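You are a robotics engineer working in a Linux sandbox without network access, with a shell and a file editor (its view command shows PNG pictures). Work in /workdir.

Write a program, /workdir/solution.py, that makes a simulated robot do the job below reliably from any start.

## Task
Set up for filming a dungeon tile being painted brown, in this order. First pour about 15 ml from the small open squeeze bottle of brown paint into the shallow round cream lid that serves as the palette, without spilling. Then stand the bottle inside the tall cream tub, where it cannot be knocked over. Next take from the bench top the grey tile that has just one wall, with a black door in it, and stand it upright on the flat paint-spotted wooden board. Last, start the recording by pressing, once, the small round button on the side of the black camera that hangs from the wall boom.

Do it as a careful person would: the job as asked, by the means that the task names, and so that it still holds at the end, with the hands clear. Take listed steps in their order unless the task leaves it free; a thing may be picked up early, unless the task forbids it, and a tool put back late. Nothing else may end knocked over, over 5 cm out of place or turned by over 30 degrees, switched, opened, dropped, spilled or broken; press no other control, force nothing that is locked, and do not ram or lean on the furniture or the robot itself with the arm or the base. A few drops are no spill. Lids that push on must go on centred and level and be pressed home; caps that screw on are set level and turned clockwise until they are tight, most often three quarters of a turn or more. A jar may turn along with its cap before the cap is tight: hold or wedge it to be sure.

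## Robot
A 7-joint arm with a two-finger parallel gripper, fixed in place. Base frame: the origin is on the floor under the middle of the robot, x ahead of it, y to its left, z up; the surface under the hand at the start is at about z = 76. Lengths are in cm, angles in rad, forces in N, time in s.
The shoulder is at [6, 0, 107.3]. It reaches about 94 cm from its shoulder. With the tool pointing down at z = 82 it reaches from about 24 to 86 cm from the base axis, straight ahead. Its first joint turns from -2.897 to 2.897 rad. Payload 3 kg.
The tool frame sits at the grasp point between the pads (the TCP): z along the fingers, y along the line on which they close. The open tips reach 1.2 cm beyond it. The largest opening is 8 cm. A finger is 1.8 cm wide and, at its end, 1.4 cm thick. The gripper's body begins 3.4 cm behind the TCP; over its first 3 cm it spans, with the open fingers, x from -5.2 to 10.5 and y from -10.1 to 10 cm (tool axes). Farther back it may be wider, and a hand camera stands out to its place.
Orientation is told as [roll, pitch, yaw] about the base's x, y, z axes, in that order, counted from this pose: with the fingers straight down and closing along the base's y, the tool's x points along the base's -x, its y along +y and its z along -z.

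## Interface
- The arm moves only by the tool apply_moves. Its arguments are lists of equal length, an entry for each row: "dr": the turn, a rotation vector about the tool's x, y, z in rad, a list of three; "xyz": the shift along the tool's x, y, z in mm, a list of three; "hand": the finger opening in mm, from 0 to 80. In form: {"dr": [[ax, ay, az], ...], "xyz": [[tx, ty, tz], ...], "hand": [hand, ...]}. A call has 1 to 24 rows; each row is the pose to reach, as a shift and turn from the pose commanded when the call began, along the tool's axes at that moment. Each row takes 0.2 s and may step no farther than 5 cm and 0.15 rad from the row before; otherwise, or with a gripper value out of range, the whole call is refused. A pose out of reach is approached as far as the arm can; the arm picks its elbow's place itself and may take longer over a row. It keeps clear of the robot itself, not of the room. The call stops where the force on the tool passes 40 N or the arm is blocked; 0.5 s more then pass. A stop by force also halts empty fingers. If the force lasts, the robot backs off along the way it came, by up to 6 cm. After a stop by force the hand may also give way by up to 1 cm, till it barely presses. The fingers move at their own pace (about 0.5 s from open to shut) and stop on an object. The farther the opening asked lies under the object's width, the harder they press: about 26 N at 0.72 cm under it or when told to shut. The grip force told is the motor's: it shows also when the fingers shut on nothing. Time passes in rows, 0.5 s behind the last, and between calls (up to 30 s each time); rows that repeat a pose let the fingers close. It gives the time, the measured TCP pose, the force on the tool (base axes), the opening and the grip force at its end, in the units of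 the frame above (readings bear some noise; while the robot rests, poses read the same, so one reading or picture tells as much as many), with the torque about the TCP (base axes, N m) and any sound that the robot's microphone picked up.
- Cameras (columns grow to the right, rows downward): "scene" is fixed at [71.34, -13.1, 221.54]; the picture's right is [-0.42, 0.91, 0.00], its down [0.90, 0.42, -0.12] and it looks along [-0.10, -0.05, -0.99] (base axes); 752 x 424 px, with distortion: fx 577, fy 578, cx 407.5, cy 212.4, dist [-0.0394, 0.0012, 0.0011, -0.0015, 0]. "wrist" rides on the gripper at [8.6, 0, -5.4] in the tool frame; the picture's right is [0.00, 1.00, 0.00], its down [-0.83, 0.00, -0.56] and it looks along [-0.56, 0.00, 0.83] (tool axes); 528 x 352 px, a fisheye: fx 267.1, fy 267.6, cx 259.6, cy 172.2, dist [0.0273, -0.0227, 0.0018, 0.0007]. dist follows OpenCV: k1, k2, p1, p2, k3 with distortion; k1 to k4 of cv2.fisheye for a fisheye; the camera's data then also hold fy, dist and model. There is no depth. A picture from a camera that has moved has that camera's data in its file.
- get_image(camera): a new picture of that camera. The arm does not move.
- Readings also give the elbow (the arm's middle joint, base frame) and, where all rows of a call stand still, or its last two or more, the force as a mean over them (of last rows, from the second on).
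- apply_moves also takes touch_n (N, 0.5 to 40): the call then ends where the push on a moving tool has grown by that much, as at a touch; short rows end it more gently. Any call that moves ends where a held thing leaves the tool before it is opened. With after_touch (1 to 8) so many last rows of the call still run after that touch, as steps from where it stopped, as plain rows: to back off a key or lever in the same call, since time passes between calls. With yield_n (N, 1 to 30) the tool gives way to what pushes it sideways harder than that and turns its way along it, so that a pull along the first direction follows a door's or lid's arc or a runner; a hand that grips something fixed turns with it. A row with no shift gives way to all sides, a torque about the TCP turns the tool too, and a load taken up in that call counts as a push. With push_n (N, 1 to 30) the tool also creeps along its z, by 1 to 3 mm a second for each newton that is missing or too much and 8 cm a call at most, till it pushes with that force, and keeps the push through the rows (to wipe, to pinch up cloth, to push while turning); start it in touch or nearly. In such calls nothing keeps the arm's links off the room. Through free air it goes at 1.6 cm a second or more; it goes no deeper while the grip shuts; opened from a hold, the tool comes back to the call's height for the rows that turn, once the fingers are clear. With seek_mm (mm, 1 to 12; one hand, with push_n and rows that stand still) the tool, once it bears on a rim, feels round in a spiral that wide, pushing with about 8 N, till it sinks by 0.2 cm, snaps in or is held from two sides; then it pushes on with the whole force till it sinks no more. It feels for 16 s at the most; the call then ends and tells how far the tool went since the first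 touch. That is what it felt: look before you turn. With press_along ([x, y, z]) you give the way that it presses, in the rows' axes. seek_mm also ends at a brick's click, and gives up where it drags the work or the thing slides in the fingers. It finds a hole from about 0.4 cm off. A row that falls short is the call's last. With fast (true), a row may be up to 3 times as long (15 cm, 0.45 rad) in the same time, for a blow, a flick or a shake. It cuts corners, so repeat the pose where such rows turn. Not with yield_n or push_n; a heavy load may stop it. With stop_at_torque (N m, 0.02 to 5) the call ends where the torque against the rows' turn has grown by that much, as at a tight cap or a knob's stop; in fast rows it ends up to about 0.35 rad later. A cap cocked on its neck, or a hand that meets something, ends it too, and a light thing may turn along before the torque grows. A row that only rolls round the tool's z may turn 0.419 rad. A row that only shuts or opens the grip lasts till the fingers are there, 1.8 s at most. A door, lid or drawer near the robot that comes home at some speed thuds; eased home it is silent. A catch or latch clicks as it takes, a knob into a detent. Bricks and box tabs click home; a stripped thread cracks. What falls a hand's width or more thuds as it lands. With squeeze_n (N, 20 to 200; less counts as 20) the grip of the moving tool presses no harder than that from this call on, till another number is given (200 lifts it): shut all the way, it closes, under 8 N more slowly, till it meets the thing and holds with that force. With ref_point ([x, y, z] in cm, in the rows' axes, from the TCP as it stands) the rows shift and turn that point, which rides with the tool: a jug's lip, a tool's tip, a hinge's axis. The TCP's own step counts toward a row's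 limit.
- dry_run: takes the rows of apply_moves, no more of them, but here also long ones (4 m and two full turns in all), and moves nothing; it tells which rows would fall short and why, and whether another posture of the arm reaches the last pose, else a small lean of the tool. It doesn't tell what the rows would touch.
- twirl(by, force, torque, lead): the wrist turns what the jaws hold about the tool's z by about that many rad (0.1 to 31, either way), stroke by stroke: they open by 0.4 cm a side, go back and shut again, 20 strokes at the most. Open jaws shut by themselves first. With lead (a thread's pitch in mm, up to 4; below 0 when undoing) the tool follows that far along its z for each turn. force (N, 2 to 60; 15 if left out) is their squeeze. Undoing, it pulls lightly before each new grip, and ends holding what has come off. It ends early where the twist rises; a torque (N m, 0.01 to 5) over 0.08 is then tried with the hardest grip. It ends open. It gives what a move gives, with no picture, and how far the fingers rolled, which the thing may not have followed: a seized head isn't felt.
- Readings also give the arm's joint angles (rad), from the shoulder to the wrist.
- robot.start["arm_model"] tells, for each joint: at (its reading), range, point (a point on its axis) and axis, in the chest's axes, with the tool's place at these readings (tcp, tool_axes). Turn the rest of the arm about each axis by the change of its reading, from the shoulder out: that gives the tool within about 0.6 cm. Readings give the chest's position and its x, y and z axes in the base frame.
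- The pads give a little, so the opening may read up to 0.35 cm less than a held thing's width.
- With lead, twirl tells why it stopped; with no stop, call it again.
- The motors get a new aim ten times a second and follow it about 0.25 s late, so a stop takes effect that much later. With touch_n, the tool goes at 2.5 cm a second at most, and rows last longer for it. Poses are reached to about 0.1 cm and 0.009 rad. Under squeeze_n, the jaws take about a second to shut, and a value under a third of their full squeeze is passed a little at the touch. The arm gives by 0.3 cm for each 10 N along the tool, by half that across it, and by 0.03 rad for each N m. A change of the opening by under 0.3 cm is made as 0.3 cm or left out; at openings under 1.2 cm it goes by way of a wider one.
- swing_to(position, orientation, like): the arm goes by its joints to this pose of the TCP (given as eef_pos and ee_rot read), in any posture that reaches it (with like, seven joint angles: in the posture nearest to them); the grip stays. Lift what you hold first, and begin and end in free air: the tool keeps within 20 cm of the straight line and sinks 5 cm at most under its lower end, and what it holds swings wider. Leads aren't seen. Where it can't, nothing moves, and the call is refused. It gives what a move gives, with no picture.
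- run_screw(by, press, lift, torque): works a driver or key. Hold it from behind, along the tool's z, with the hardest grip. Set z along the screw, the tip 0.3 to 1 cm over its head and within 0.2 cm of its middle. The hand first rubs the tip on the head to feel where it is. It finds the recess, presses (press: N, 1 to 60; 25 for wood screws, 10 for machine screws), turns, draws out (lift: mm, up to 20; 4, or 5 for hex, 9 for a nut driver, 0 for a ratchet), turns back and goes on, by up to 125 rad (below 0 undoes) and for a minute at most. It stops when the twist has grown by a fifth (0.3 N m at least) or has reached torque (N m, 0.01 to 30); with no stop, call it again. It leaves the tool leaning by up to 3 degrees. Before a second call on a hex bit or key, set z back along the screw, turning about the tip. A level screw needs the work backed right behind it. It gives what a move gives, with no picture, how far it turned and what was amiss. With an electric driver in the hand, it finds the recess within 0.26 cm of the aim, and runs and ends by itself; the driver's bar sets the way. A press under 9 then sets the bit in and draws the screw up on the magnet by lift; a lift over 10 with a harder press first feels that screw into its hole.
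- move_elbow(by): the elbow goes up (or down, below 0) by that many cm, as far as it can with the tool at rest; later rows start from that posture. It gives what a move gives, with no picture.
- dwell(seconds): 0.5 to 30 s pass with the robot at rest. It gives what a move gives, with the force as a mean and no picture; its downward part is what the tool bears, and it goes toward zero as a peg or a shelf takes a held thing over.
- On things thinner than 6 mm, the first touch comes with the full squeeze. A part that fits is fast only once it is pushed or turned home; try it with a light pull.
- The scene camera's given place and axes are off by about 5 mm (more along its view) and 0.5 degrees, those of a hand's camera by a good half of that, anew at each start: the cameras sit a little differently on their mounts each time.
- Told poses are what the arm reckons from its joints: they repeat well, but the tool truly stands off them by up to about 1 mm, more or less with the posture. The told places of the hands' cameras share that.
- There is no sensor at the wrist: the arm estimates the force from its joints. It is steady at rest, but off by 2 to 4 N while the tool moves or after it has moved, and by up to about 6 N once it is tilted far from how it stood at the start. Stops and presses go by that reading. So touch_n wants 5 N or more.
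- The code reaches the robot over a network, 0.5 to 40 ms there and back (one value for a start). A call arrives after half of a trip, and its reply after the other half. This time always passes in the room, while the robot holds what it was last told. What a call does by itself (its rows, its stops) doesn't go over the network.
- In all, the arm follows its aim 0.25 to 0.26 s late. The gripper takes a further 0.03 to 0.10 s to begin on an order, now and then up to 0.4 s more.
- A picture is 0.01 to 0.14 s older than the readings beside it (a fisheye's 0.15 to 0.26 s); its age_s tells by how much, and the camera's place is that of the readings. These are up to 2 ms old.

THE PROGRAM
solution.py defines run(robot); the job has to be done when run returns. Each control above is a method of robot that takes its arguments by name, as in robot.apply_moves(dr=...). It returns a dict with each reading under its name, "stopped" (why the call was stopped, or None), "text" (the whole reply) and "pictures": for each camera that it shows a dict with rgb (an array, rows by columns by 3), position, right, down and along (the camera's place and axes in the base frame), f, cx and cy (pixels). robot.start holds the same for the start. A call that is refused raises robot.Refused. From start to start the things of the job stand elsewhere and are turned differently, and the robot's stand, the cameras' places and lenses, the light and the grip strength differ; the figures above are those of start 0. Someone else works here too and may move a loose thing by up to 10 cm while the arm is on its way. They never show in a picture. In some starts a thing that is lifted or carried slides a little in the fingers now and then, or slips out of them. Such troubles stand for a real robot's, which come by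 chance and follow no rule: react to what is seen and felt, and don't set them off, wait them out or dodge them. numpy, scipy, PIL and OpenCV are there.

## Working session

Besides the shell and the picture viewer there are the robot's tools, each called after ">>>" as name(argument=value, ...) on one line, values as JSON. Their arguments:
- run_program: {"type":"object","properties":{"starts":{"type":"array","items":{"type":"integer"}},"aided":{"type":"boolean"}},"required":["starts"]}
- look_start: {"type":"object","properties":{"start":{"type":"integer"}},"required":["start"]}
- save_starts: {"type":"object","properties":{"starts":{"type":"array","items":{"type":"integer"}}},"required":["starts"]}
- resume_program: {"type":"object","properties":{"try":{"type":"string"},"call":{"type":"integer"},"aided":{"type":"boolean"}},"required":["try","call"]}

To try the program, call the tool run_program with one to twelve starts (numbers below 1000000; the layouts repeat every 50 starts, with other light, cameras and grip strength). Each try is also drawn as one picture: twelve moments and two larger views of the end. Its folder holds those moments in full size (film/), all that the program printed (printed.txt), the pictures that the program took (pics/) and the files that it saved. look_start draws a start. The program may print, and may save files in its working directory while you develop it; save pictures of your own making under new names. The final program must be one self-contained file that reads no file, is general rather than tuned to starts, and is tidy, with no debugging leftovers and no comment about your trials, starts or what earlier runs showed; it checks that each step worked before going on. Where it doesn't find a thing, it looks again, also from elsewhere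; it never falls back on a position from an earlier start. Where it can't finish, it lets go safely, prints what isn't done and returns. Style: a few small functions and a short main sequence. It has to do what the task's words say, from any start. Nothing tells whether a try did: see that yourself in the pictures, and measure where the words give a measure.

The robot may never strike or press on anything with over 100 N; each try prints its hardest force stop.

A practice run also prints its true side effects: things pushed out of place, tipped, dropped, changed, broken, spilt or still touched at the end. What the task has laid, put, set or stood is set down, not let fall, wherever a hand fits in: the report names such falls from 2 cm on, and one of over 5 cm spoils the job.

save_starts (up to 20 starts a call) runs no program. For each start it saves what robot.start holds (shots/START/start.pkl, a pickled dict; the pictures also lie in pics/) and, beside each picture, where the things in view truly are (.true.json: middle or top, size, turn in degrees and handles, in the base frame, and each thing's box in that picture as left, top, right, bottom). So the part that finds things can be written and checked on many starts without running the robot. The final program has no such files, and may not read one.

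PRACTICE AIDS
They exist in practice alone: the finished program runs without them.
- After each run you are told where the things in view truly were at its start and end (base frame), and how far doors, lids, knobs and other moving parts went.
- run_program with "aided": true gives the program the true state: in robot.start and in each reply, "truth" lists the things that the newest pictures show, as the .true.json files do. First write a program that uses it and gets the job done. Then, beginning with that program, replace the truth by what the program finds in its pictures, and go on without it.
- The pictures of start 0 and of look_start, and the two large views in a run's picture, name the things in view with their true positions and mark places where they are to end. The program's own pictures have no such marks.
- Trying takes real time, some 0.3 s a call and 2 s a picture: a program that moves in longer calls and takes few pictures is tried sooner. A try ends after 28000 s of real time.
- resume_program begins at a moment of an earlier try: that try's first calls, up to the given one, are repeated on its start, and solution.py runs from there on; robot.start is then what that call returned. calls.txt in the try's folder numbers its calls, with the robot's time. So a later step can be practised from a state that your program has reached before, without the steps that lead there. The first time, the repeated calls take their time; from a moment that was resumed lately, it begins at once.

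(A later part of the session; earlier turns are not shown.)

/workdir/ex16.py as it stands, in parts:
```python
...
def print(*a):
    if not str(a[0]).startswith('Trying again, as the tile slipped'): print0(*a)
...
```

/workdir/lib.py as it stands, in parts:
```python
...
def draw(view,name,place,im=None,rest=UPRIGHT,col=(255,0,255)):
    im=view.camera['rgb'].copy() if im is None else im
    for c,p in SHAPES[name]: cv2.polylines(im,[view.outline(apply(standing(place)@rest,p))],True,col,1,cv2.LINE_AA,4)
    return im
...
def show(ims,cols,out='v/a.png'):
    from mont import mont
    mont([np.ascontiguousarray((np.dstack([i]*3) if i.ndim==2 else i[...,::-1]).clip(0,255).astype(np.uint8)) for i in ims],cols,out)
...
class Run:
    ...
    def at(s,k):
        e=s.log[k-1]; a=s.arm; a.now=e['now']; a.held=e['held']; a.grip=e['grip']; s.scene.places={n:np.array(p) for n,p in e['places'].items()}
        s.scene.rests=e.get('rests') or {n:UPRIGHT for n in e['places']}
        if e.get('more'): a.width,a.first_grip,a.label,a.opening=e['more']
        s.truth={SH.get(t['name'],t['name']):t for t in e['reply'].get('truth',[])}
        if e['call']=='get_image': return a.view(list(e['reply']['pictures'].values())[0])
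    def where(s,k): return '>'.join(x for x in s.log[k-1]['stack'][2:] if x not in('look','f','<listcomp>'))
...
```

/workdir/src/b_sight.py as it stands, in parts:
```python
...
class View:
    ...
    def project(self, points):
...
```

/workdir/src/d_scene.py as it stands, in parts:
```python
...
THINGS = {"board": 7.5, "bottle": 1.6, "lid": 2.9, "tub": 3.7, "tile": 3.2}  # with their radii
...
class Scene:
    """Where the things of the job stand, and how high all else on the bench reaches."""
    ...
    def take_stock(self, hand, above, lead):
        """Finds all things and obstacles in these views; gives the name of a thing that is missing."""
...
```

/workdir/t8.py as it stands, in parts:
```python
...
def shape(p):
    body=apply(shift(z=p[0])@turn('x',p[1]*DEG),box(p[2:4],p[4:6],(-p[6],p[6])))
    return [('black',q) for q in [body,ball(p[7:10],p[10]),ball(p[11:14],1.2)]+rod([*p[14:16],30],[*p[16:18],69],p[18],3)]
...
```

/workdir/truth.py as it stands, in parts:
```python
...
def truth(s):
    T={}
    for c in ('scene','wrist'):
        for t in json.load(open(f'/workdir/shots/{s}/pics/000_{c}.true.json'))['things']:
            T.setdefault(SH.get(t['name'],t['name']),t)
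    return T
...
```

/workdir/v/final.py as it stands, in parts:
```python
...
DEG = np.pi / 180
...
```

```bash
cd /workdir && cat src/c_arm.py; cat lib.py; cat dev_log.py
```

```text
# ---------------------------------------------------------------- the arm

# Balls (x, y, z, radius) round the links, from the shoulder with all joints at zero ...
LINK_BALLS = {
    2: [(0, 0, 14, 7), (2, 0, 23, 7), (8.2, 4, 31.6, 7.5), (8.2, -4, 31.6, 7.5)],
    3: [(1, 0, 41, 7)],
    4: [(0, 0, 47, 6), (0, 4, 52, 5.5), (0, 7.5, 57, 4), (0, 8.7, 63, 4.3), (0, 7.5, 70, 6)],
    5: [(0, 0, 70, 5.5), (-8.8, 0, 66.5, 5.5), (-8.8, 0, 72, 5)],
}
# ... and round the hand and its camera, in the tool frame.
HAND_BALLS = [(0, y, z, 2.9) for y in (-8, -4, 0, 4, 8) for z in (-5.7, -9)] + [
    (-3.2, 0, -7, 3), (-4, 0, -5, 1.6), (9.4, 0, -6.8, 2.5), (5.5, 0, -8.5, 1.6), (0, 0, -14, 5),
    (0, -6.5, -13.5, 3.2)]
LOAD_BALLS = {"bottle": [(0, 0, z, 1.9) for z in (1.2, 3.2, 5.2, 7.2)] + [(0, 0, 9.5, 0.9)],
              "tile": [(x, y, 1.2, 1.9) for x in (-1.3, 1.3) for y in (-1.3, 1.3)]
              + [(WALL_MIDDLE, y, 4.5, 1.6) for y in (-1.4, 1.4)]}
# What the hand camera sees of a shut finger on the +y side, and of the hand's body.
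FINGER = [box((-1, 1), (-0.1, 1.55), (-0.6, 1.2)),
          np.r_[box((-1, 1), (0.7, 1.8), [-0.4]), box((-1, 1), (1.1, 2.8), (-2, -3.5))]]
PALM = [box((-2, 1), (y, y + 3), (-3.05, -6)) for y in range(-12, 12, 3)]
POST, POST_RADIUS = np.array([-15.3, 17.1]), 3.0  # the upright on the robot's own stand
REST = np.array([0, -0.3, 0, 2.0, 0, 1.4, -0.7])
FOLDED = np.array([0, -0.7, 0, 2.3, 0, 1.54, 0])


def span(a, b):
    """How far postures are apart."""
    return np.linalg.norm(np.subtract(a, b) * [2, 2, 1.5, 1.5, 1, 1, 0.7], axis=-1)


class Arm:
    """Kinematics, clearance and movements of the robot."""

    def __init__(self, robot):
        self.robot, self.now = robot, robot.start
        model = robot.start["arm_model"]
        chest = shift(*robot.start["chest position"])
        self.low, self.high = np.array(model["range"]).T
        self.axes, self.points = np.array(model["axis"]), apply(chest, model["point"])
        self.axes /= np.linalg.norm(self.axes, axis=1, keepdims=True)
        self.zero = np.array(model["at"])
        self.tool = chest @ shift(*model["tcp"])
        self.tool[:3, :3] = Rotation.from_matrix(np.transpose(model["tool_axes"])).as_matrix()
        straight = np.linalg.inv(self.links(np.zeros((1, 7)))[:, 0]) @ shift(*self.points[1])
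        self.balls = [(j, apply(straight[j], np.array(b)[:, :3]), np.array(b)[:, 3])
                      for j, b in LINK_BALLS.items()]
        wrist = robot.start["pictures"]["wrist"]
        self.coolest = {"scene": [], "wrist": []}
        self.misplaced = self.mount_error(View(wrist, []))
        self.eye = apply(np.linalg.inv(self.pose), wrist["position"]) + self.misplaced
        self.sight = self.pose[:3, :3].T @ wrist["along"]
        self.opening = 8.0
        self.held = self.width = self.grip = None  # what is in the hand; grip: the tool's pose in its frame
        self.first_grip = None  # the grip on the bottle as it was taken
        self.obstacles = cKDTree([[0, 0, 0]])
        self.wariness = 0.0  # more room to keep, after the arm has met something
        self.clicks = 0

    @property
    def joints(self):
        return np.array(self.now["joint angles"])

    @property
    def pose(self):
        pose = shift(*self.now["eef_pos"])
        pose[:3, :3] = Rotation.from_euler("xyz", self.now["ee_rot"]).as_matrix()
        return pose @ DOWN

    def links(self, joints):
        """For each joint and posture, how the link behind it has moved since the start."""
        moved = np.tile(np.eye(4), (7, len(joints), 1, 1))
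        for j, (axis, point) in enumerate(zip(self.axes, self.points)):
            cross = np.cross(np.eye(3), axis)
            angle = (joints[:, j] - self.zero[j])[:, None, None]
            spin = np.eye(3) + np.sin(angle) * cross + (1 - np.cos(angle)) * (cross @ cross)
            moved[j, :, :3, :3], moved[j, :, :3, 3] = spin, point - spin @ point
            if j:
                moved[j] = moved[j - 1] @ moved[j]
        return moved

    def forward(self, joints):
        return self.links(np.atleast_2d(joints))[6] @ self.tool

    def solve(self, poses, joints, rounds):
        """Least-change inverse kinematics; gives the postures and which of them are there."""
        for _ in range(rounds):
            links = self.links(joints)
            tool = links[6] @ self.tool
            axes = np.einsum("jnab,jb->nja", links[:, :, :3, :3], self.axes)
            points = np.einsum("jnab,jb->nja", links[:, :, :3], np.c_[self.points, np.ones(7)])
            rates = np.concatenate([np.cross(axes, tool[:, None, :3, 3] - points) / 30, axes], 2)
            spin = Rotation.from_matrix(poses[:, :3, :3] @ tool[:, :3, :3].swapaxes(1, 2))
            error = np.c_[(poses - tool)[:, :3, 3] / 30, spin.as_rotvec()]
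            damped = rates.swapaxes(1, 2) @ rates + 5e-4 * np.eye(6)
            step = (rates @ np.linalg.solve(damped, error[..., None]))[..., 0]
            step /= np.maximum(1, abs(step).max(1, keepdims=True) / 0.4)
            joints = np.clip(joints + step, self.low + 0.05, self.high - 0.05)
        return joints, np.linalg.norm(error, axis=1) < 4e-3

    def body(self, joints):
        """The balls round arm, hand and load: their centres for each posture, and their radii."""
        links = self.links(joints)
        hand = np.array(HAND_BALLS + [(0, side * (self.now["finger_gap"] / 2 + y), z, r) for side in (-1, 1)
                                      for y, z, r in ((0.7, 0.2, 1.1), (1.8, -2.2, 1.3))])
        if self.held:
            load = np.array(LOAD_BALLS[self.held])
            hand = np.r_[hand, np.c_[apply(np.linalg.inv(self.grip), load[:, :3]), load[:, 3]]]
        balls = self.balls + [(6, apply(self.tool, hand[:, :3]), hand[:, 3])]
        centres = [c @ links[j, :, :3, :3].swapaxes(1, 2) + links[j, :, None, :3, 3] for j, c, _ in balls]
        return np.concatenate(centres, 1), np.concatenate([r for _, _, r in balls])

    def clearance(self, joints):
        """The least room between the balls and the obstacles, the bench or the robot's trunk."""
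        centres, radii = self.body(joints)
        room = np.minimum(self.obstacles.query(centres, distance_upper_bound=12)[0], 12)
        room = np.minimum(room, np.linalg.norm(centres[..., :2] - POST, axis=2) - POST_RADIUS + 1)
        trunk = centres[:, 10:] - self.points[1]
        trunk[..., 2] = np.maximum(trunk[..., 2] - 10, 0)
        room[:, 10:] = np.minimum(room[:, 10:], np.linalg.norm(trunk, axis=2) - 12)
        height = centres[..., 2] - radii - BENCH + np.where(radii > 2, -0.2, 1)  # fingers and load may go lower
        return np.where(height < 0, -99, np.minimum(room - radii, height + 1)).min(1)

    def rate(self, ways, joints, limit=0.08):
        """Follows ways of poses from these postures, limit short of the joints' ends; gives room and strain."""
        room, strain = np.full(len(ways), 3.0), np.zeros(len(ways))
        joints, alive = joints.copy(), np.arange(len(ways))
        for step in range(ways.shape[1]):
            new, there = self.solve(ways[alive, step], joints[alive], 5)
            there &= abs(new - joints[alive]).max(1) < 0.7
            joints[alive] = new
            slack = np.minimum(new - self.low, self.high - new).min(1)
            slack = np.minimum(slack, new[:, 3] - 0.45)
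            strain[alive] = np.maximum(strain[alive], np.maximum(0, 0.3 - slack) * 10)
            room[alive] = np.where(there & (slack > limit), np.minimum(room[alive], self.clearance(new)), -99)
            alive = alive[room[alive] > -1]
            if not len(alive):
                break
        return room, strain

    def plan(self, ways, costs=0.0, need=0.5, tries=4):
        """Ranks ways (lists of poses) by room, ease and cost; gives (number, first posture)s."""
        ways = np.array(ways)
        number = np.tile(np.arange(len(ways)), tries)
        seeds = np.tile(REST, (len(number), 1))
        seeds[:, 0] = np.arctan2(ways[number, 0, 1, 3], ways[number, 0, 0, 3])
        seeds += RANDOM.normal(size=seeds.shape) * [0.3, 0.3, 0.4, 0.3, 0.8, 0.5, 1.3]
        seeds[:len(ways)] = self.joints
        joints, there = self.solve(ways[number, 0], seeds, 25)
        number, joints = number[there], joints[there]
        if not len(number):
            return []
        room, strain = self.rate(ways[number], joints)
        cost = ((costs + np.zeros(len(ways)))[number] - room + 2 * np.maximum(1.2 - room, 0) + strain
                + 0.3 * abs(joints[:, 2]) + 0.25 * np.linalg.norm(joints - self.joints, axis=1))
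        self.last_plan = number, room, strain, cost
        return [(number[k], joints[k]) for k in np.argsort(cost) if room[k] >= need]

    def lean(self, joints):
        """How far from upright the held thing is in these postures."""
        grip = self.grip[2, :3] if self.held else np.zeros(3)
        return np.arccos(np.clip(self.forward(joints)[:, 2, :3] @ grip, -1, 1))

    def waypoints(self, goal, count=1500):
        """Postures round the direct way to goal; half of them draw the tool in and up, but don't tip it."""
        direct = np.linspace(self.joints, goal, count)
        spread = np.array([0.5, 0.4, 0.4, 0.4, 0.6, 0.5, 0.8]) * RANDOM.uniform(0.15, 1, (count, 1))
        nodes = np.clip(direct + RANDOM.normal(size=direct.shape) * spread, self.low + 0.1, self.high - 0.1)
        poses = between(self.pose, self.forward(goal)[0], count)
        poses[:, :3, 3] = self.forward(nodes)[:, :3, 3] * RANDOM.uniform((0.3, 0.3, 1), 1, (count, 3))
        poses[:, 2, 3] = RANDOM.uniform(BENCH + 12, BENCH + 45, count)
        nodes[::2] = self.solve(poses[::2], nodes[::2], 10)[0]
        return RANDOM.permutation(nodes)

    def route(self, goal, margin=3.0):
        """Postures that lead clear of everything to goal, or None: a tree grows from each end."""
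        def spare(joints):
            return np.where(self.lean(joints) < most_lean, self.clearance(joints), -99)

        def advance(a, b):
            line = np.linspace(a, b, int(span(a, b) / 0.06) + 3)
            need = np.minimum(margin, (tight + 2 * span(line[:, None], ends)).min(1))
            blocked = np.nonzero(spare(line) < need)[0]
            return line[max(blocked[0] - 3, 0)] if len(blocked) else b

        def shorten(path):
            last = next(k for k in range(len(path))[::-1] if k < 2 or advance(path[0], path[k]) is path[k])
            return path[:1] + (shorten(path[last:]) if last else [])

        ends, nodes = np.array([self.joints, goal]), self.waypoints(goal)
        tight, most_lean = self.clearance(ends) - 0.3, max(*self.lean(ends), 35 * DEG) + 8 * DEG
        nodes = nodes[spare(nodes) > margin + 1][:300]
        trees = [[[end]] for end in ends]
        for count, target in enumerate([goal, *nodes[np.argsort(span(nodes[:, None], ends).sum(1))]]):
            for tree in trees[::(-1) ** count]:
                path = tree[np.argmin(span([path[-1] for path in tree], target))]
                target = advance(path[-1], target)
                tree.append(path + [target])
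            if trees[0][-1][-1] is trees[1][-1][-1]:
                return shorten(trees[0][-1] + trees[1][-1][-2::-1])
        return None

    def swing(self, joints):
        pose = self.forward(joints)[0]
        angles = Rotation.from_matrix((pose @ DOWN)[:3, :3]).as_euler("xyz")
        self.now = self.robot.swing_to(position=pose[:3, 3].tolist(), orientation=angles.tolist(),
                                       like=joints.tolist())

    def lost(self):
        return bool(self.held) and self.now["finger_gap"] < self.width - 0.6

    def check(self, may_touch=False):
        self.clicks += "click" in (self.now.get("heard") or "")
        if self.lost():
            raise Trouble(f"the {self.held} slipped out of the fingers")
        if self.now["stopped"] and not may_touch:
            self.wariness += 0.7
            raise Trouble("the arm was stopped: " + self.now["stopped"])

    def wait(self, seconds):
        self.now = self.robot.dwell(seconds=seconds)
        self.check()

    def travel(self, goal):
        """Takes the arm clear of everything to a posture; tells whether it got there."""
        path = self.route(goal)
        if path is None:
            return False
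        for a, b in zip(path, path[1:]):
            for posture in np.linspace(a, b, int(abs(b - a).max() / 0.7) + 2)[1:]:
                before = self.joints
                try:
                    self.swing(posture)
                except self.robot.Refused:
                    return False
                if self.now["stopped"] and not self.lost():
                    self.swing(before)
                    self.wariness += 1
                    raise Trouble("the arm met something on its way")
                self.check()
        self.wait(0.5)  # pictures lag behind the readings
        return True

    def move(self, *goals, step=2.5, swivel=0.1, rest=2, **options):
        """Moves the tool straight through these poses; with touch_n, tells whether it was stopped."""
        rows = [self.pose]
        for goal in goals:
            distance, angle = apart(rows[-1], goal)
            rows += list(between(rows[-1], goal, int(max(distance / step, angle / swivel)) + 1))
        rows = rows[1:] + rows[-1:] * rest
        for k in range(0, len(rows), 24):
            steps = np.linalg.inv(self.pose) @ rows[k:k + 24]
            self.now = self.robot.apply_moves(
                dr=Rotation.from_matrix(steps[:, :3, :3]).as_rotvec().tolist(),
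                xyz=(steps[:, :3, 3] * 10).tolist(), hand=[self.opening * 10] * len(steps), **options)
            self.check("touch_n" in options)
            if self.now["stopped"]:
                break
        return bool(self.now["stopped"])

    def open(self, opening):
        self.held, self.opening = None, opening
        self.move(self.pose, rest=3, squeeze_n=20)

    def gaze(self, target, heading, dip, distance, aside=0.0):
        """The tool pose at which the hand camera looks down at target, turned aside by so much."""
        lean = np.pi / 2 - dip - np.arccos(self.sight[2])
        eye = shift(*target) @ turn("z", heading) @ turn("y", dip) @ shift(-distance)
        return eye @ turn("z", aside) @ turn("y", -dip) @ leaning(0, lean) @ shift(*-self.eye)

    def mount_error(self, view):
        """How far the hand camera is from its told place, judged by the pads' edges in its picture."""
        y = self.now["finger_gap"] / 2 + 0.9
        edges = [(np.linspace((0.9, y, -0.25), (0.9, y, 0.95), 8), (0, 0.1, 0)),
                 (np.linspace((0.7, y, -0.45), (-0.6, y, -0.45), 8), (0, 0, -0.15)),
                 (np.linspace((0.9, y + 0.1, 1.15), (0.9, y + 0.4, 1.15), 3), (0, 0, -0.12))]
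        sides = [np.concatenate([(line + sign * np.array(to_white)) * (1, mirror, 1)
                                 for line, to_white in edges for mirror in (-1, 1)]) for sign in (1, -1)]

        def contrast(errors):
            white, black = [view.sample(view.light, apply(self.pose, side - np.reshape(errors, (-1, 1, 3))))
                            for side in sides]
            return np.tanh(white - black).mean(1)

        errors = box(*[np.linspace(-1.2, 1.2, 25)] * 3)
        return climb(lambda error: contrast(error)[0], errors[np.argmax(contrast(errors))], [0.05] * 3, 4)[0]

    def view(self, picture):
        centres, radii = self.body(self.joints[None])
        parts = [ball(centre, radius * 1.1 + 0.3) for centre, radius in zip(centres[0], radii)]
        if picture["model"] != "fisheye":
            return View(picture, self.coolest["scene"], parts)
        half = self.now["finger_gap"] / 2
        hand = PALM + [(part + (0, half, 0)) * (1, side, 1) for part in FINGER for side in (-1, 1)]
        return View(picture, self.coolest["wrist"], parts[:4] + [apply(self.pose, part) for part in hand],
                    self.pose[:3, :3] @ self.misplaced)

    def seen_grip(self, view, *ranges):
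        """The grip on the bottle by its label, within these shifts (x, y, z) and swings from the first grip."""
        def grip(slide):
            outward = 0.5 * slide[2] if self.held else 0  # it slides down toward the finger tips
            return shift(outward) @ shift(*slide[:3]) @ self.first_grip @ turn("y", slide[3])

        def misfit(slide):
            return (np.square(slide - (0, 0, 0, swung)) @ (0.1, 0.5, 0, 0.3)
                    - view.label(tool @ np.linalg.inv(grip(slide))))

        tool, slides = self.pose, np.array(list(product(*ranges)))
        swung = np.arcsin(self.first_grip[:3, 0] @ self.grip[:3, 2])
        start = min(slides, key=misfit)
        best = minimize(misfit, start, method="Nelder-Mead", options={
            "initial_simplex": [start, *start + np.diag(np.ptp(slides, axis=0) / 20)], "xatol": 2e-3})
        note("slide", (best.x * (1, 1, 1, 57.3)).round(2), round(best.fun, 2))
        if best.fun > -0.2 or (np.array(apart(self.grip, grip(best.x * (1, 0, 1, 1)))) > (0.5, 0.04)).any(): brief(f"follow {(best.x * (1, 1, 1, 57.3)).round(1)} {best.fun:.2f}")
        return grip(best.x * (1, 0, 1, 1)) if best.fun < -0.2 else self.grip

    def look(self, camera="wrist"):
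        view = self.view(self.robot.get_image(camera=camera)["pictures"][camera])
        if camera == "wrist" and self.held == "bottle":
            self.grip = self.seen_grip(view, [0], (-0.15, 0.15), np.arange(-0.4, 1.5, 0.2), np.arange(-9, 40, 3) * DEG)
        return view
import glob,types,pickle,json,time,sys
for f in sorted(glob.glob('/workdir/src/[a-y]_*.py')): exec(compile(open(f).read(),f,'exec'))
from truth import truth,bench,start,rz,SH
import vis
def fake(st): return types.SimpleNamespace(start=st)
def draw(view,name,place,im=None,rest=UPRIGHT,col=(255,0,255)):
    im=view.camera['rgb'].copy() if im is None else im
    for c,p in SHAPES[name]: cv2.polylines(im,[view.outline(apply(standing(place)@rest,p))],True,col,1,cv2.LINE_AA,4)
    return im
def wrap(a,p=360): return (a+p/2)%p-p/2
def true_place(s,n):
    if n=='camera':
        b=bench(s)
        if b is None: return None
        y=b[1]+np.arctan2(-.94,.33); return np.array([*(b[0]-rz(y)@BUTTON)[:2],y])
    t=truth(s)[n]; return np.array([*t['centre'][:2],t['yaw']*DEG])
def load_run(folder,with_start=True):
    st,log=pickle.load(open(folder+'/log.pkl','rb')); arm=Arm(fake(st)); V=[]
    if with_start: V=[('s0',arm.view(st['pictures']['scene'])),('w0',arm.view(st['pictures']['wrist']))]
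    for n,now,r in log:
        arm.now=now; arm.opening=now['finger_gap']
        V.append((n,arm.view(list(r['pictures'].values())[0])))
    return arm,V
def show(ims,cols,out='v/a.png'):
    from mont import mont
    mont([np.ascontiguousarray((np.dstack([i]*3) if i.ndim==2 else i[...,::-1]).clip(0,255).astype(np.uint8)) for i in ims],cols,out)
def offline_scene(s):
    f=sorted(glob.glob(f'runs/013_start{s}'))[-1]
    arm,V=load_run(f,False); sc=Scene(arm)
    ok=sc.take_stock([v for n,v in V[1::2]],[v for n,v in V[2::2]])
    return sc,ok,V
def height_picture(sc,half=55,k=5):
    c=sc.middle[:2].round().astype(int); H=np.pad(sc.heights,60)[c[0]+175-half:c[0]+175+half,c[1]+175-half:c[1]+175+half]
    im=cv2.applyColorMap((np.sqrt(H/42)*255).astype(np.uint8),cv2.COLORMAP_TURBO)[...,::-1]
    im=cv2.resize(np.ascontiguousarray(im),None,fx=k,fy=k,interpolation=0)
    P=lambda p:(int((p[1]-c[1]+half+.5)*k),int((p[0]-c[0]+half+.5)*k))
    for n,p in sc.places.items(): cv2.circle(im,P(p),int(THINGS.get(n,4)*k),(255,255,255),1); cv2.putText(im,n[:3],P(p),0,.4,(255,255,255))
    for p in sc.cups: cv2.circle(im,P(p),4*k,(255,0,255),1)
    return im
class Run:
    def __init__(s,folder):
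        s.start,s.log,extra=pickle.load(open('runs/'+folder+'/log.pkl','rb')); s.arm=Arm(fake(s.start)); s.scene=Scene(s.arm)
        if extra: s.scene.heights,s.scene.cups=extra
        s.pics=[k+1 for k,e in enumerate(s.log) if e['call']=='get_image']
    def at(s,k):
        e=s.log[k-1]; a=s.arm; a.now=e['now']; a.held=e['held']; a.grip=e['grip']; s.scene.places={n:np.array(p) for n,p in e['places'].items()}
        s.scene.rests=e.get('rests') or {n:UPRIGHT for n in e['places']}
        if e.get('more'): a.width,a.first_grip,a.label,a.opening=e['more']
        s.truth={SH.get(t['name'],t['name']):t for t in e['reply'].get('truth',[])}
        if e['call']=='get_image': return a.view(list(e['reply']['pictures'].values())[0])
    def where(s,k): return '>'.join(x for x in s.log[k-1]['stack'][2:] if x not in('look','f','<listcomp>'))
    def picture(s,k,lines=True):
        v=s.at(k); im=v.camera['rgb'].copy()
        if lines:
            for n,p in s.scene.places.items():
                if n!=s.arm.held and (np.r_[p[:2],80]-v.eye)@v.axes[2]>3: draw(v,n,p,im,s.scene.rests[n])
            if s.arm.held:
                for c,p in SHAPES[s.arm.held]: cv2.polylines(im,[v.outline(apply(s.arm.pose@np.linalg.inv(s.arm.grip),p))],True,(0,255,0),1,cv2.LINE_AA,4)
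        cv2.putText(im,f'{k} {s.where(k)}',(20,14),0,0.45,(255,255,0)); return cv2.resize(im,(528,352))
def crop(v,p,half=45,k=4):
    u,w=v.project([*p[:2],77]).round().astype(int); im=np.pad(v.camera['rgb'],((half,half),(half,half),(0,0)))[w:w+2*half,u:u+2*half]
    return cv2.resize(im,None,fx=k,fy=k,interpolation=cv2.INTER_CUBIC)
def unroll(v,place):
    away=np.arctan2(*(place[:2]-v.eye[:2])[::-1])+np.linspace(-1.2,1.2,240)[:,None]
    z=np.linspace(2.8,-0.6,171)
    wall=np.stack(np.broadcast_arrays(LID_BORE*np.cos(away),LID_BORE*np.sin(away),z),-1)+(*place[:2],BENCH)
    im=v.sample(v.rgb,wall).transpose(1,0,2).copy()
    for h in (0.25,1.0,1.75): im[int(round((2.8-h)*50)),::20]=(255,0,255)
    return cv2.resize(im,(360,256))
def side_view(v,p):
    a=np.arctan2(*(v.eye[:2]-p[:2])[::-1])+np.linspace(-1.3,1.3,90)[None]; z=np.linspace(10,2,321)[:,None]
    pts=np.stack(np.broadcast_arrays(1.5*np.cos(a),1.5*np.sin(a),z),-1)+(*p[:2],BENCH)
    im=(v.sample(v.rgb,pts)*1.6).clip(0,255)
    for h in range(3,10): im[(10-h)*40,:6]=(255,0,255)
    return im
note=brief=print
def binding(arm,way,q):
    worst=(99,)
    for i,p in enumerate(way):
        q,ok=arm.solve(p[None],q.reshape(1,7),8); c,rad=arm.body(q); d,j=arm.obstacles.query(c[0]); d=d-rad; b=np.argmin(d)
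        d2=c[0,:,2]-BENCH+1-rad
        if d[b]<worst[0]: worst=(d[b].round(1),'step',i,'ball',int(b),(arm.obstacles.data[j[b]]-(0,0,76)).round().tolist())
        if d2.min()<worst[0]: worst=(d2.min().round(1),'step',i,'ball',int(np.argmin(d2)),'bench')
    return worst
def survey_views(s):
    f=sorted(g for g in glob.glob(f'runs/*_start{s}') if os.path.exists(g+'/log.pkl') and (g[5:8]>='032' or g[5:8] in('013','028')))
    if not f: return None
    f=f[-1]
    if f[5:8]=='013': arm,V=load_run(f,False); V=[v for n,v in V[1:]]
    else: r=Run(f[5:]); arm=r.arm; V=[r.at(k) for k in r.pics if r.where(k)=='survey']
    return arm,V
import os

# ---- development wrapper: logs every call
import pickle,time,traceback,sys
_run=run
class _Rec:
    def __init__(s,robot): s.r=robot; s.start=robot.start; s.Refused=robot.Refused; s.log=[]; s.now=robot.start; s.seen={}; s.hand={}; s.was=False; s.note(robot.start)
    def note(s,r):
        for t in r.get('truth',[]):
            c=np.array(t['centre']); o=s.seen.get(t['name'])
            if o is not None and 'clear mix' not in t['name'] and 'on the roll' not in t['name'] and sum(u['name']==t['name'] for u in r['truth'])==1 and np.linalg.norm(c-o)>0.25 and not any(k in t['name'] and _S and _S[0].arm.held==n for k,n in (('stone paint bottle','bottle'),('single','tile'))):
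                (note if any(k in t['name'] for k in ('stone paint bottle','single')) and s.was else brief)(f"MOVED {t['name']} {o}->{c} tilt {t.get('tilt')} call {len(s.log)}")
            s.seen[t['name']]=c
            if t['name']=='earth stone paint bottle': _T[0]=t.get('tilt')
            a=_S[0].arm if _S else None
            if a and a.held and {'bottle':'earth stone paint bottle','tile':'single doorway tile'}[a.held]==t['name']:
                P=a.pose@np.linalg.inv(a.grip); d=a.pose[:3,:3].T@(c-apply(P,(0,0,5.05 if a.held=='bottle' else 2.9)))
                d=np.r_[d,(t.get('tilt',0)-np.degrees(np.arccos(min(1,P[2,2]))))/8]
                note('inhand',len(s.log),d.round(2))
                if abs(d-s.hand.setdefault(a.held,d)).max()>0.35: brief(f"SLID {a.held} {len(s.log)} {(d*(1,1,1,8)).round(1)}"); s.hand[a.held]=d
    def __getattr__(s,n):
        def f(**k):
            st=[x.name for x in traceback.extract_stack()[:-1] if x.filename.endswith('solution.py')]
            try: r=getattr(s.r,n)(**k)
            except s.Refused as e: brief(f'REFUSED {n} {str(e)[:80]}'); raise
            if n!='get_image':
                s.now=r
                if r['stopped']: (note if 'as much as was asked' in r['stopped'] and st[-2] in ('set_down','press_button') else brief)(f"STOP {len(s.log)+1} {st[-2]} {r['stopped'][:75]}")
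                if r.get('heard') and 'press_button' not in st: brief(f'SOUND {len(s.log)+1} {st[-2]} '+str(r['heard']))
            a=_S[0].arm if _S else None
            if a and a.held: s.was=True
            if a and not a.held: s.hand={}
            if a and 'move_tile' in st and not a.held and 'set_down' not in st and n!='get_image' and 'take' in st: s.was=False
            s.log.append(dict(call=n,args=k,stack=st,now=s.now,reply=r,held=a and a.held,grip=a and a.grip,places={n:np.array(p) for n,p in _S[0].places.items()} if _S else {},rests=dict(_S[0].rests) if _S else {},more=a and (a.width,a.first_grip,None,a.opening)))
            if n=='get_image': s.note(r)
            return r
        return f
_S=[]; _T=[None]; _brief=brief
def brief(t): _brief(t[:-1]+f'/{_T[0]})' if t[0]=='(' else t)
_init=Scene.__init__
def _i(self,arm): _init(self,arm); _S.append(self)
Scene.__init__=_i
def run(robot):
    rec=_Rec(robot); t=time.process_time()
    try: _run(rec)
    except Exception as e: note(traceback.format_exc()); brief('EXC '+repr(e)+' '+'>'.join(x.name for x in traceback.extract_tb(e.__traceback__)[2:]))
    print(' | '.join(BRIEF),'| cpu',round(time.process_time()-t)); open('notes.txt','w').write(chr(10).join(NOTES))
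    pickle.dump((rec.start,rec.log,_S and (_S[0].heights,_S[0].cups)),open('log.pkl','wb'))
```

```bash
cd /workdir && export OMP_NUM_THREADS=1 OPENBLAS_NUM_THREADS=1 && cat t78.py; cat runs/060_start423/printed.txt | head -20; cat > t95.py <<'E'
from lib import *
r=Run(sys.argv[1])
ks=[k for k in r.pics if r.where(k)=='survey']
V=[r.at(k) for k in ks]
print(ks)
for t,v in r.truth.items(): print(t,np.round(v['centre'],1),v.get('yaw'))
ims=[cv2.resize(v.camera['rgb'],(528,300)) for v in V[::2]]+[cv2.resize(v.camera['rgb'],(528,300)) for v in V[1::2][:2]]
show(ims,3)
E
python3 t95.py 060_start423
```

```text
from lib import *
note=brief=lambda *a:None
_find=find; out=[]
def find(name,*a,**k):
    f=_find(name,*a,**k)
    if name!='cup' and f:
        o=[q for q,p,_ in f if np.linalg.norm((p-f[0][1])[:2])>5]
        t=T.get(name); err=np.linalg.norm(f[0][1][:2]-t) if t is not None else -1
        out.append(f"{name[:3]} {f[0][0]*100:.0f}/{max(o,default=0)*100:.0f}"+('' if 0<=err<2 else f'!{err:.0f}'))
    return f
import lib; lib.find=find; lib.note=lib.brief=note
F=list({g[14:]:g for g in sorted(g for a in sys.argv[1:] for g in glob.glob(f'runs/{a}*'))}.values())
for f in F:
    r=Run(f[5:]); V=[r.at(k) for k in r.pics if r.where(k)=='survey'][:6]
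    T={}
    for k in r.pics[:6]:
        r.at(k); T.update({n:np.array(t['centre'][:2]) for n,t in r.truth.items() if n in THINGS})
    T['camera']=r.log[-1]['places']['camera'][:2]
    sc=Scene(r.arm); r.arm.held=None; out.clear(); sc.take_stock(V[::2],V[1::2][-2:],0.5); print(f[5:8],f[14:].rjust(3),' '.join(out[:1]+out[2:]),flush=True)
Stopped, as the camera isn't to be found. Not done: find the things; pour the paint; stand the bottle in the tub; stand the tile on the board; start the recording
survey missed tile | survey missed camera | survey missed camera | cpu 53
[4, 5, 8, 9, 14, 15, 18, 19, 22, 23, 27, 28, 34, 35]
bottle [79.5 26.5 81.1] -171.0
lid [71.6 -5.8 76.9] 4.0
tub [61.3 33.  80. ] -48.0
tile [76.9 16.4 78.9] -100.0
board [64.  11.1 76.3] -34.0
```

View /workdir/v/a.png

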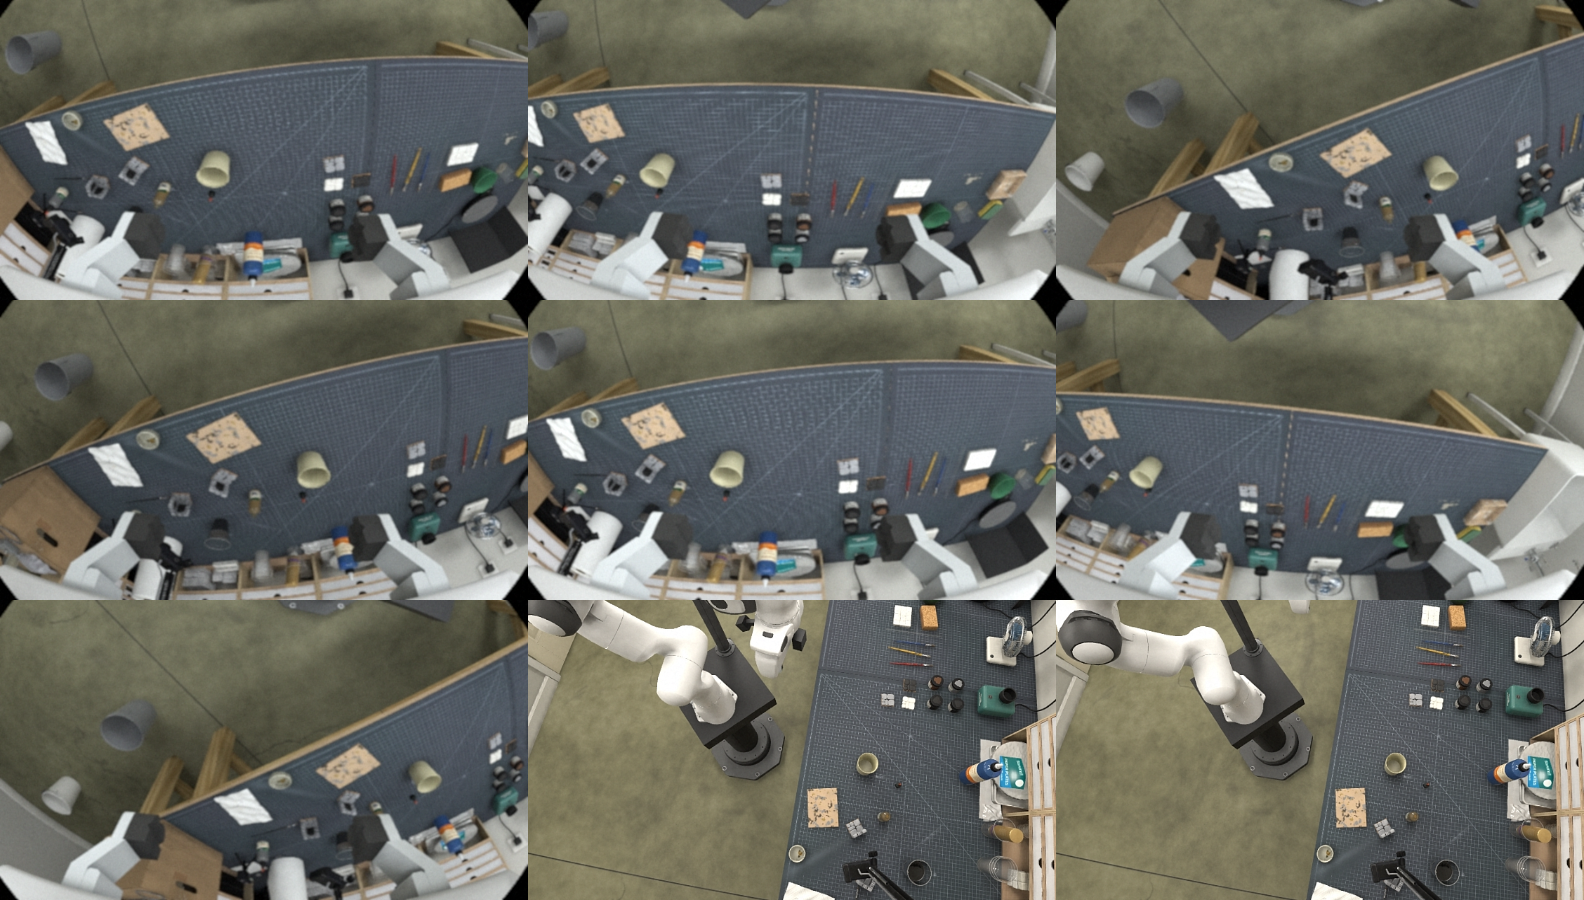

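```bash
cd /workdir && export OMP_NUM_THREADS=1 OPENBLAS_NUM_THREADS=1 && cat > t96.py <<'E'
from lib import *
note=brief=lambda *a:None
_find=find
def find(name,*a,**k):
    f=_find(name,*a,**k)
    if name!='cup': print('  ',name,[(round(q,2),p[:2].round().tolist(),round(p[2]/DEG)) for q,p,_ in f])
    return f
import lib; lib.find=find; lib.note=lib.brief=note
r=Run(sys.argv[1]); V=[r.at(k) for k in r.pics if r.where(k)=='survey']
sc=Scene(r.arm); print('middle',sc.middle, [r.log[k-1]['now']['joint angles'][0] for k in r.pics[::2]])
for n,lead in ((6,1.25),(10,1.1),(14,1.0)):
    print(n, sc.take_stock(V[:n:2],V[1:n:2][-2:],lead))
E
python3 t96.py 060_start423
```

```text
middle [43.51603421 22.97309798 76.        ] [0.778, 1.306, -0.185, 0.241, 0.82, 1.583, -0.564]
   camera [(np.float32(0.48), [84.0, 8.0], 332)]
   board [(np.float32(0.68), [63.0, 12.0], 146), (np.float64(-0.58), [70.0, -7.0], 150)]
   board [(np.float32(0.82), [64.0, 11.0], 146), (np.float32(-0.79), [65.0, 36.0], 6)]
   bottle [(np.float32(0.53), [79.0, 26.0], 0), (np.float64(0.15), [62.0, 32.0], 0), (np.float64(0.15), [62.0, 32.0], 0), (np.float64(-0.15), [28.0, 95.0], 0), (np.float32(-0.54), [29.0, 76.0], 0)]
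   lid [(np.float32(0.73), [71.0, -6.0], 0), (np.float32(0.49), [61.0, 33.0], 0), (np.float32(-0.06), [81.0, 27.0], 0), (np.float32(-0.31), [51.0, 64.0], 0)]
   tub [(np.float32(0.72), [61.0, 33.0], 0), (np.float32(-0.74), [81.0, 27.0], 0)]
   tile [(np.float32(0.41), [77.0, 16.0], -11), (np.float32(0.35), [57.0, 85.0], 275), (np.float32(0.09), [92.0, 8.0], 24), (np.float32(0.06), [45.0, 58.0], 317), (np.float32(-0.18), [51.0, 64.0], 311)]
6 tile
   camera [(np.float32(0.23), [86.0, 10.0], 256)]
10 camera
   camera [(np.float64(0.27), [86.0, 10.0], 259)]
14 camera
```

```bash
cd /workdir && export OMP_NUM_THREADS=1 OPENBLAS_NUM_THREADS=1 && cat > t97.py <<'E'
from lib import *
D={}
for s in range(40):
    try: T=truth(s)
    except Exception as e: continue
    for n in THINGS:
        if n in T: D.setdefault(n,[]).append(np.hypot(*T[n]['centre'][:2]))
for n,d in D.items(): print(n,len(d),np.sort(d).round()[[0,1,2,-3,-2,-1]])
E
python3 t97.py; time python3 t78.py 056 059 060
```

```text
board 40 [37. 39. 39. 69. 72. 79.]
bottle 40 [49. 55. 59. 89. 89. 91.]
lid 40 [41. 46. 47. 79. 86. 87.]
tub 40 [68. 68. 70. 93. 93. 95.]
tile 40 [48. 48. 50. 82. 82. 82.]
056 400 cam 69/21 boa 85/0 bot 58/29 lid 81/46 tub 60/-65 til 50/40
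056 401 cam 57/25 boa 78/-30 bot 52/16 lid 69/45 tub 67/-38 til 55/30
056 402 cam 45/5 boa 69/-77 bot 47/22 lid 77/48 tub 63/-64 til 37/29
056 403 cam 55/13 boa 84/-41 bot 57/6 lid 79/20 tub 80/-61 til 60/35
056 404 cam 71/0 boa 75/-75 bot 53/10 lid 72/44 tub 76/-65 til 59/23
056 405 cam 60/0 boa 82/-68 bot 54/36 lid 72/16 tub 67/-66 til 56/34
056 406 cam 68/-18 boa 81/-48 bot 50/17 lid 74/45 tub 65/-32 til 60/29
056 407 cam 64/5 boa 82/0 bot 60/11 lid 75/-0 tub 79/-65 til 59/25
056 408 cam 58/16 boa 81/-72 bot 55/27 lid 76/45 tub 67/-63 til 61/25
056 409 cam 52/2 boa 83/0 bot 53/19 lid 76/-6 tub 66/-56 til 49/15
059 410 cam 58/0 boa 85/-74 bot 54/7 lid 80/49 tub 77/-28 til 62/24
059 411 cam 52/-14 boa 80/-68 bot 54/22 lid 75/48 tub 70/-61 til 61/34
060 412 cam 45/-17 boa 82/-72 bot 53/21 lid 62/41 tub 75/-67 til 61/30
059 413 cam 71/12 boa 81/-39 bot 58/18 lid 76/45 tub 72/-66 til 60/28
059 414 cam 69/28 boa 83/-76 bot 57/14 lid 75/-4 tub 78/11 til 52/30
059 415 cam 60/31 boa 79/-57 bot 50/14 lid 72/30 tub 57/-70 til 56/25
059 416 cam 58/-1 boa 79/-64 bot 41/13 lid 76/42 tub 57/-55 til 56/38
059 417 cam 68/45 boa 81/-78 bot 51/11 lid 72/47 tub 68/-18 til 39/36
059 418 cam 60/-10 boa 82/-67 bot 56/15 lid 70/5 tub 76/-63 til 54/23
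059 419 cam 57/0 boa 80/-72 bot 54/15 lid 79/41 tub 66/-65 til 44/15
060 420 cam 11/-0!42
060 422 cam 57/4 boa 82/-71 bot 56/22 lid 77/-1 tub 54/-73 til 52/24
060 423 cam 48/0 boa 82/-79 bot 53/15 lid 73/49 tub 72/-74 til 41/35
060 424 cam 68/27 boa 80/-73 bot 44/16 lid 71/52 tub 76/-53 til 51/36
060 425 cam 58/34 boa 80/-79 bot 53/17 lid 73/44 tub 79/-64 til 50/44
060 427 cam 34/28!75 boa 79/15 bot 34/32 lid 71/48 tub 65/-68 til 48/22
060 429 cam 67/-25 boa 81/-74 bot 50/16 lid 65/-3 tub 71/-50 til 54/18
060 434 cam 64/0 boa 82/-78 bot 47/25 lid 70/46 tub 73/-67 til 65/22
060 438 cam 74/-35 boa 85/-74 bot 58/19 lid 74/46 tub 72/-49 til 57/36
real	9m33.568s
user	9m31.766s
sys	0m6.798s
```

```bash
cd /workdir && export OMP_NUM_THREADS=1 OPENBLAS_NUM_THREADS=1 && cat > t98.py <<'E'
from lib import *
note=brief=lambda *a:None
_find=find; ims=[]
def find(name,views,*a,**k):
    f=_find(name,views,*a,**k)
    if name=='tile':
        print('  ',name,[(round(float(q),2),p[:2].round().tolist(),round(np.hypot(*p[:2]))) for q,p,_ in f[:3]])
        for q,p,_ in f[:2]:
            for v in (views[0],views[-1]):
                im=draw(v,name,p); u,w=np.clip(v.project([*p[:2],78]).round().astype(int),0,[im.shape[1]-1,im.shape[0]-1]); h=25
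                ims.append(cv2.resize(np.pad(im,((h,h),(h,h),(0,0)))[w:w+2*h,u:u+2*h],None,fx=3.5,fy=3.5,interpolation=cv2.INTER_CUBIC))
    return f
import lib; lib.find=find; lib.note=lib.brief=note
for a in sys.argv[1:]:
    r=Run(a); V=[r.at(k) for k in r.pics if r.where(k)=='survey'][:6]
    print(a); sc=Scene(r.arm); r.arm.held=None; sc.take_stock(V[::2],V[1::2][-2:],0.5)
show(ims,8)
E
python3 t98.py 056_start400 056_start402 059_start417 060_start423 060_start424 060_start425 059_start416 060_start438
```

```text
056_start400
   tile [(0.5, [59.0, 9.0], 60), (0.4, [96.0, 25.0], 99), (0.13, [86.0, 16.0], 88)]
056_start402
   tile [(0.37, [20.0, 66.0], 69), (0.29, [73.0, 75.0], 105), (0.24, [50.0, 37.0], 62)]
059_start417
   tile [(0.39, [32.0, 45.0], 55), (0.36, [44.0, 92.0], 102), (0.02, [78.0, 15.0], 80)]
060_start423
   tile [(0.41, [77.0, 16.0], 78), (0.35, [57.0, 85.0], 103), (0.09, [92.0, 8.0], 92)]
060_start424
   tile [(0.51, [52.0, 61.0], 80), (0.36, [30.0, 99.0], 103), (0.21, [65.0, 22.0], 68)]
060_start425
   tile [(0.5, [23.0, 42.0], 48), (0.44, [-25.0, 85.0], 89), (0.35, [-16.0, 77.0], 79)]
059_start416
   tile [(0.56, [62.0, 9.0], 63), (0.38, [51.0, 84.0], 98), (0.15, [85.0, 8.0], 86)]
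060_start438
   tile [(0.57, [49.0, 33.0], 59), (0.36, [50.0, 85.0], 98), (0.09, [50.0, 72.0], 88)]
```

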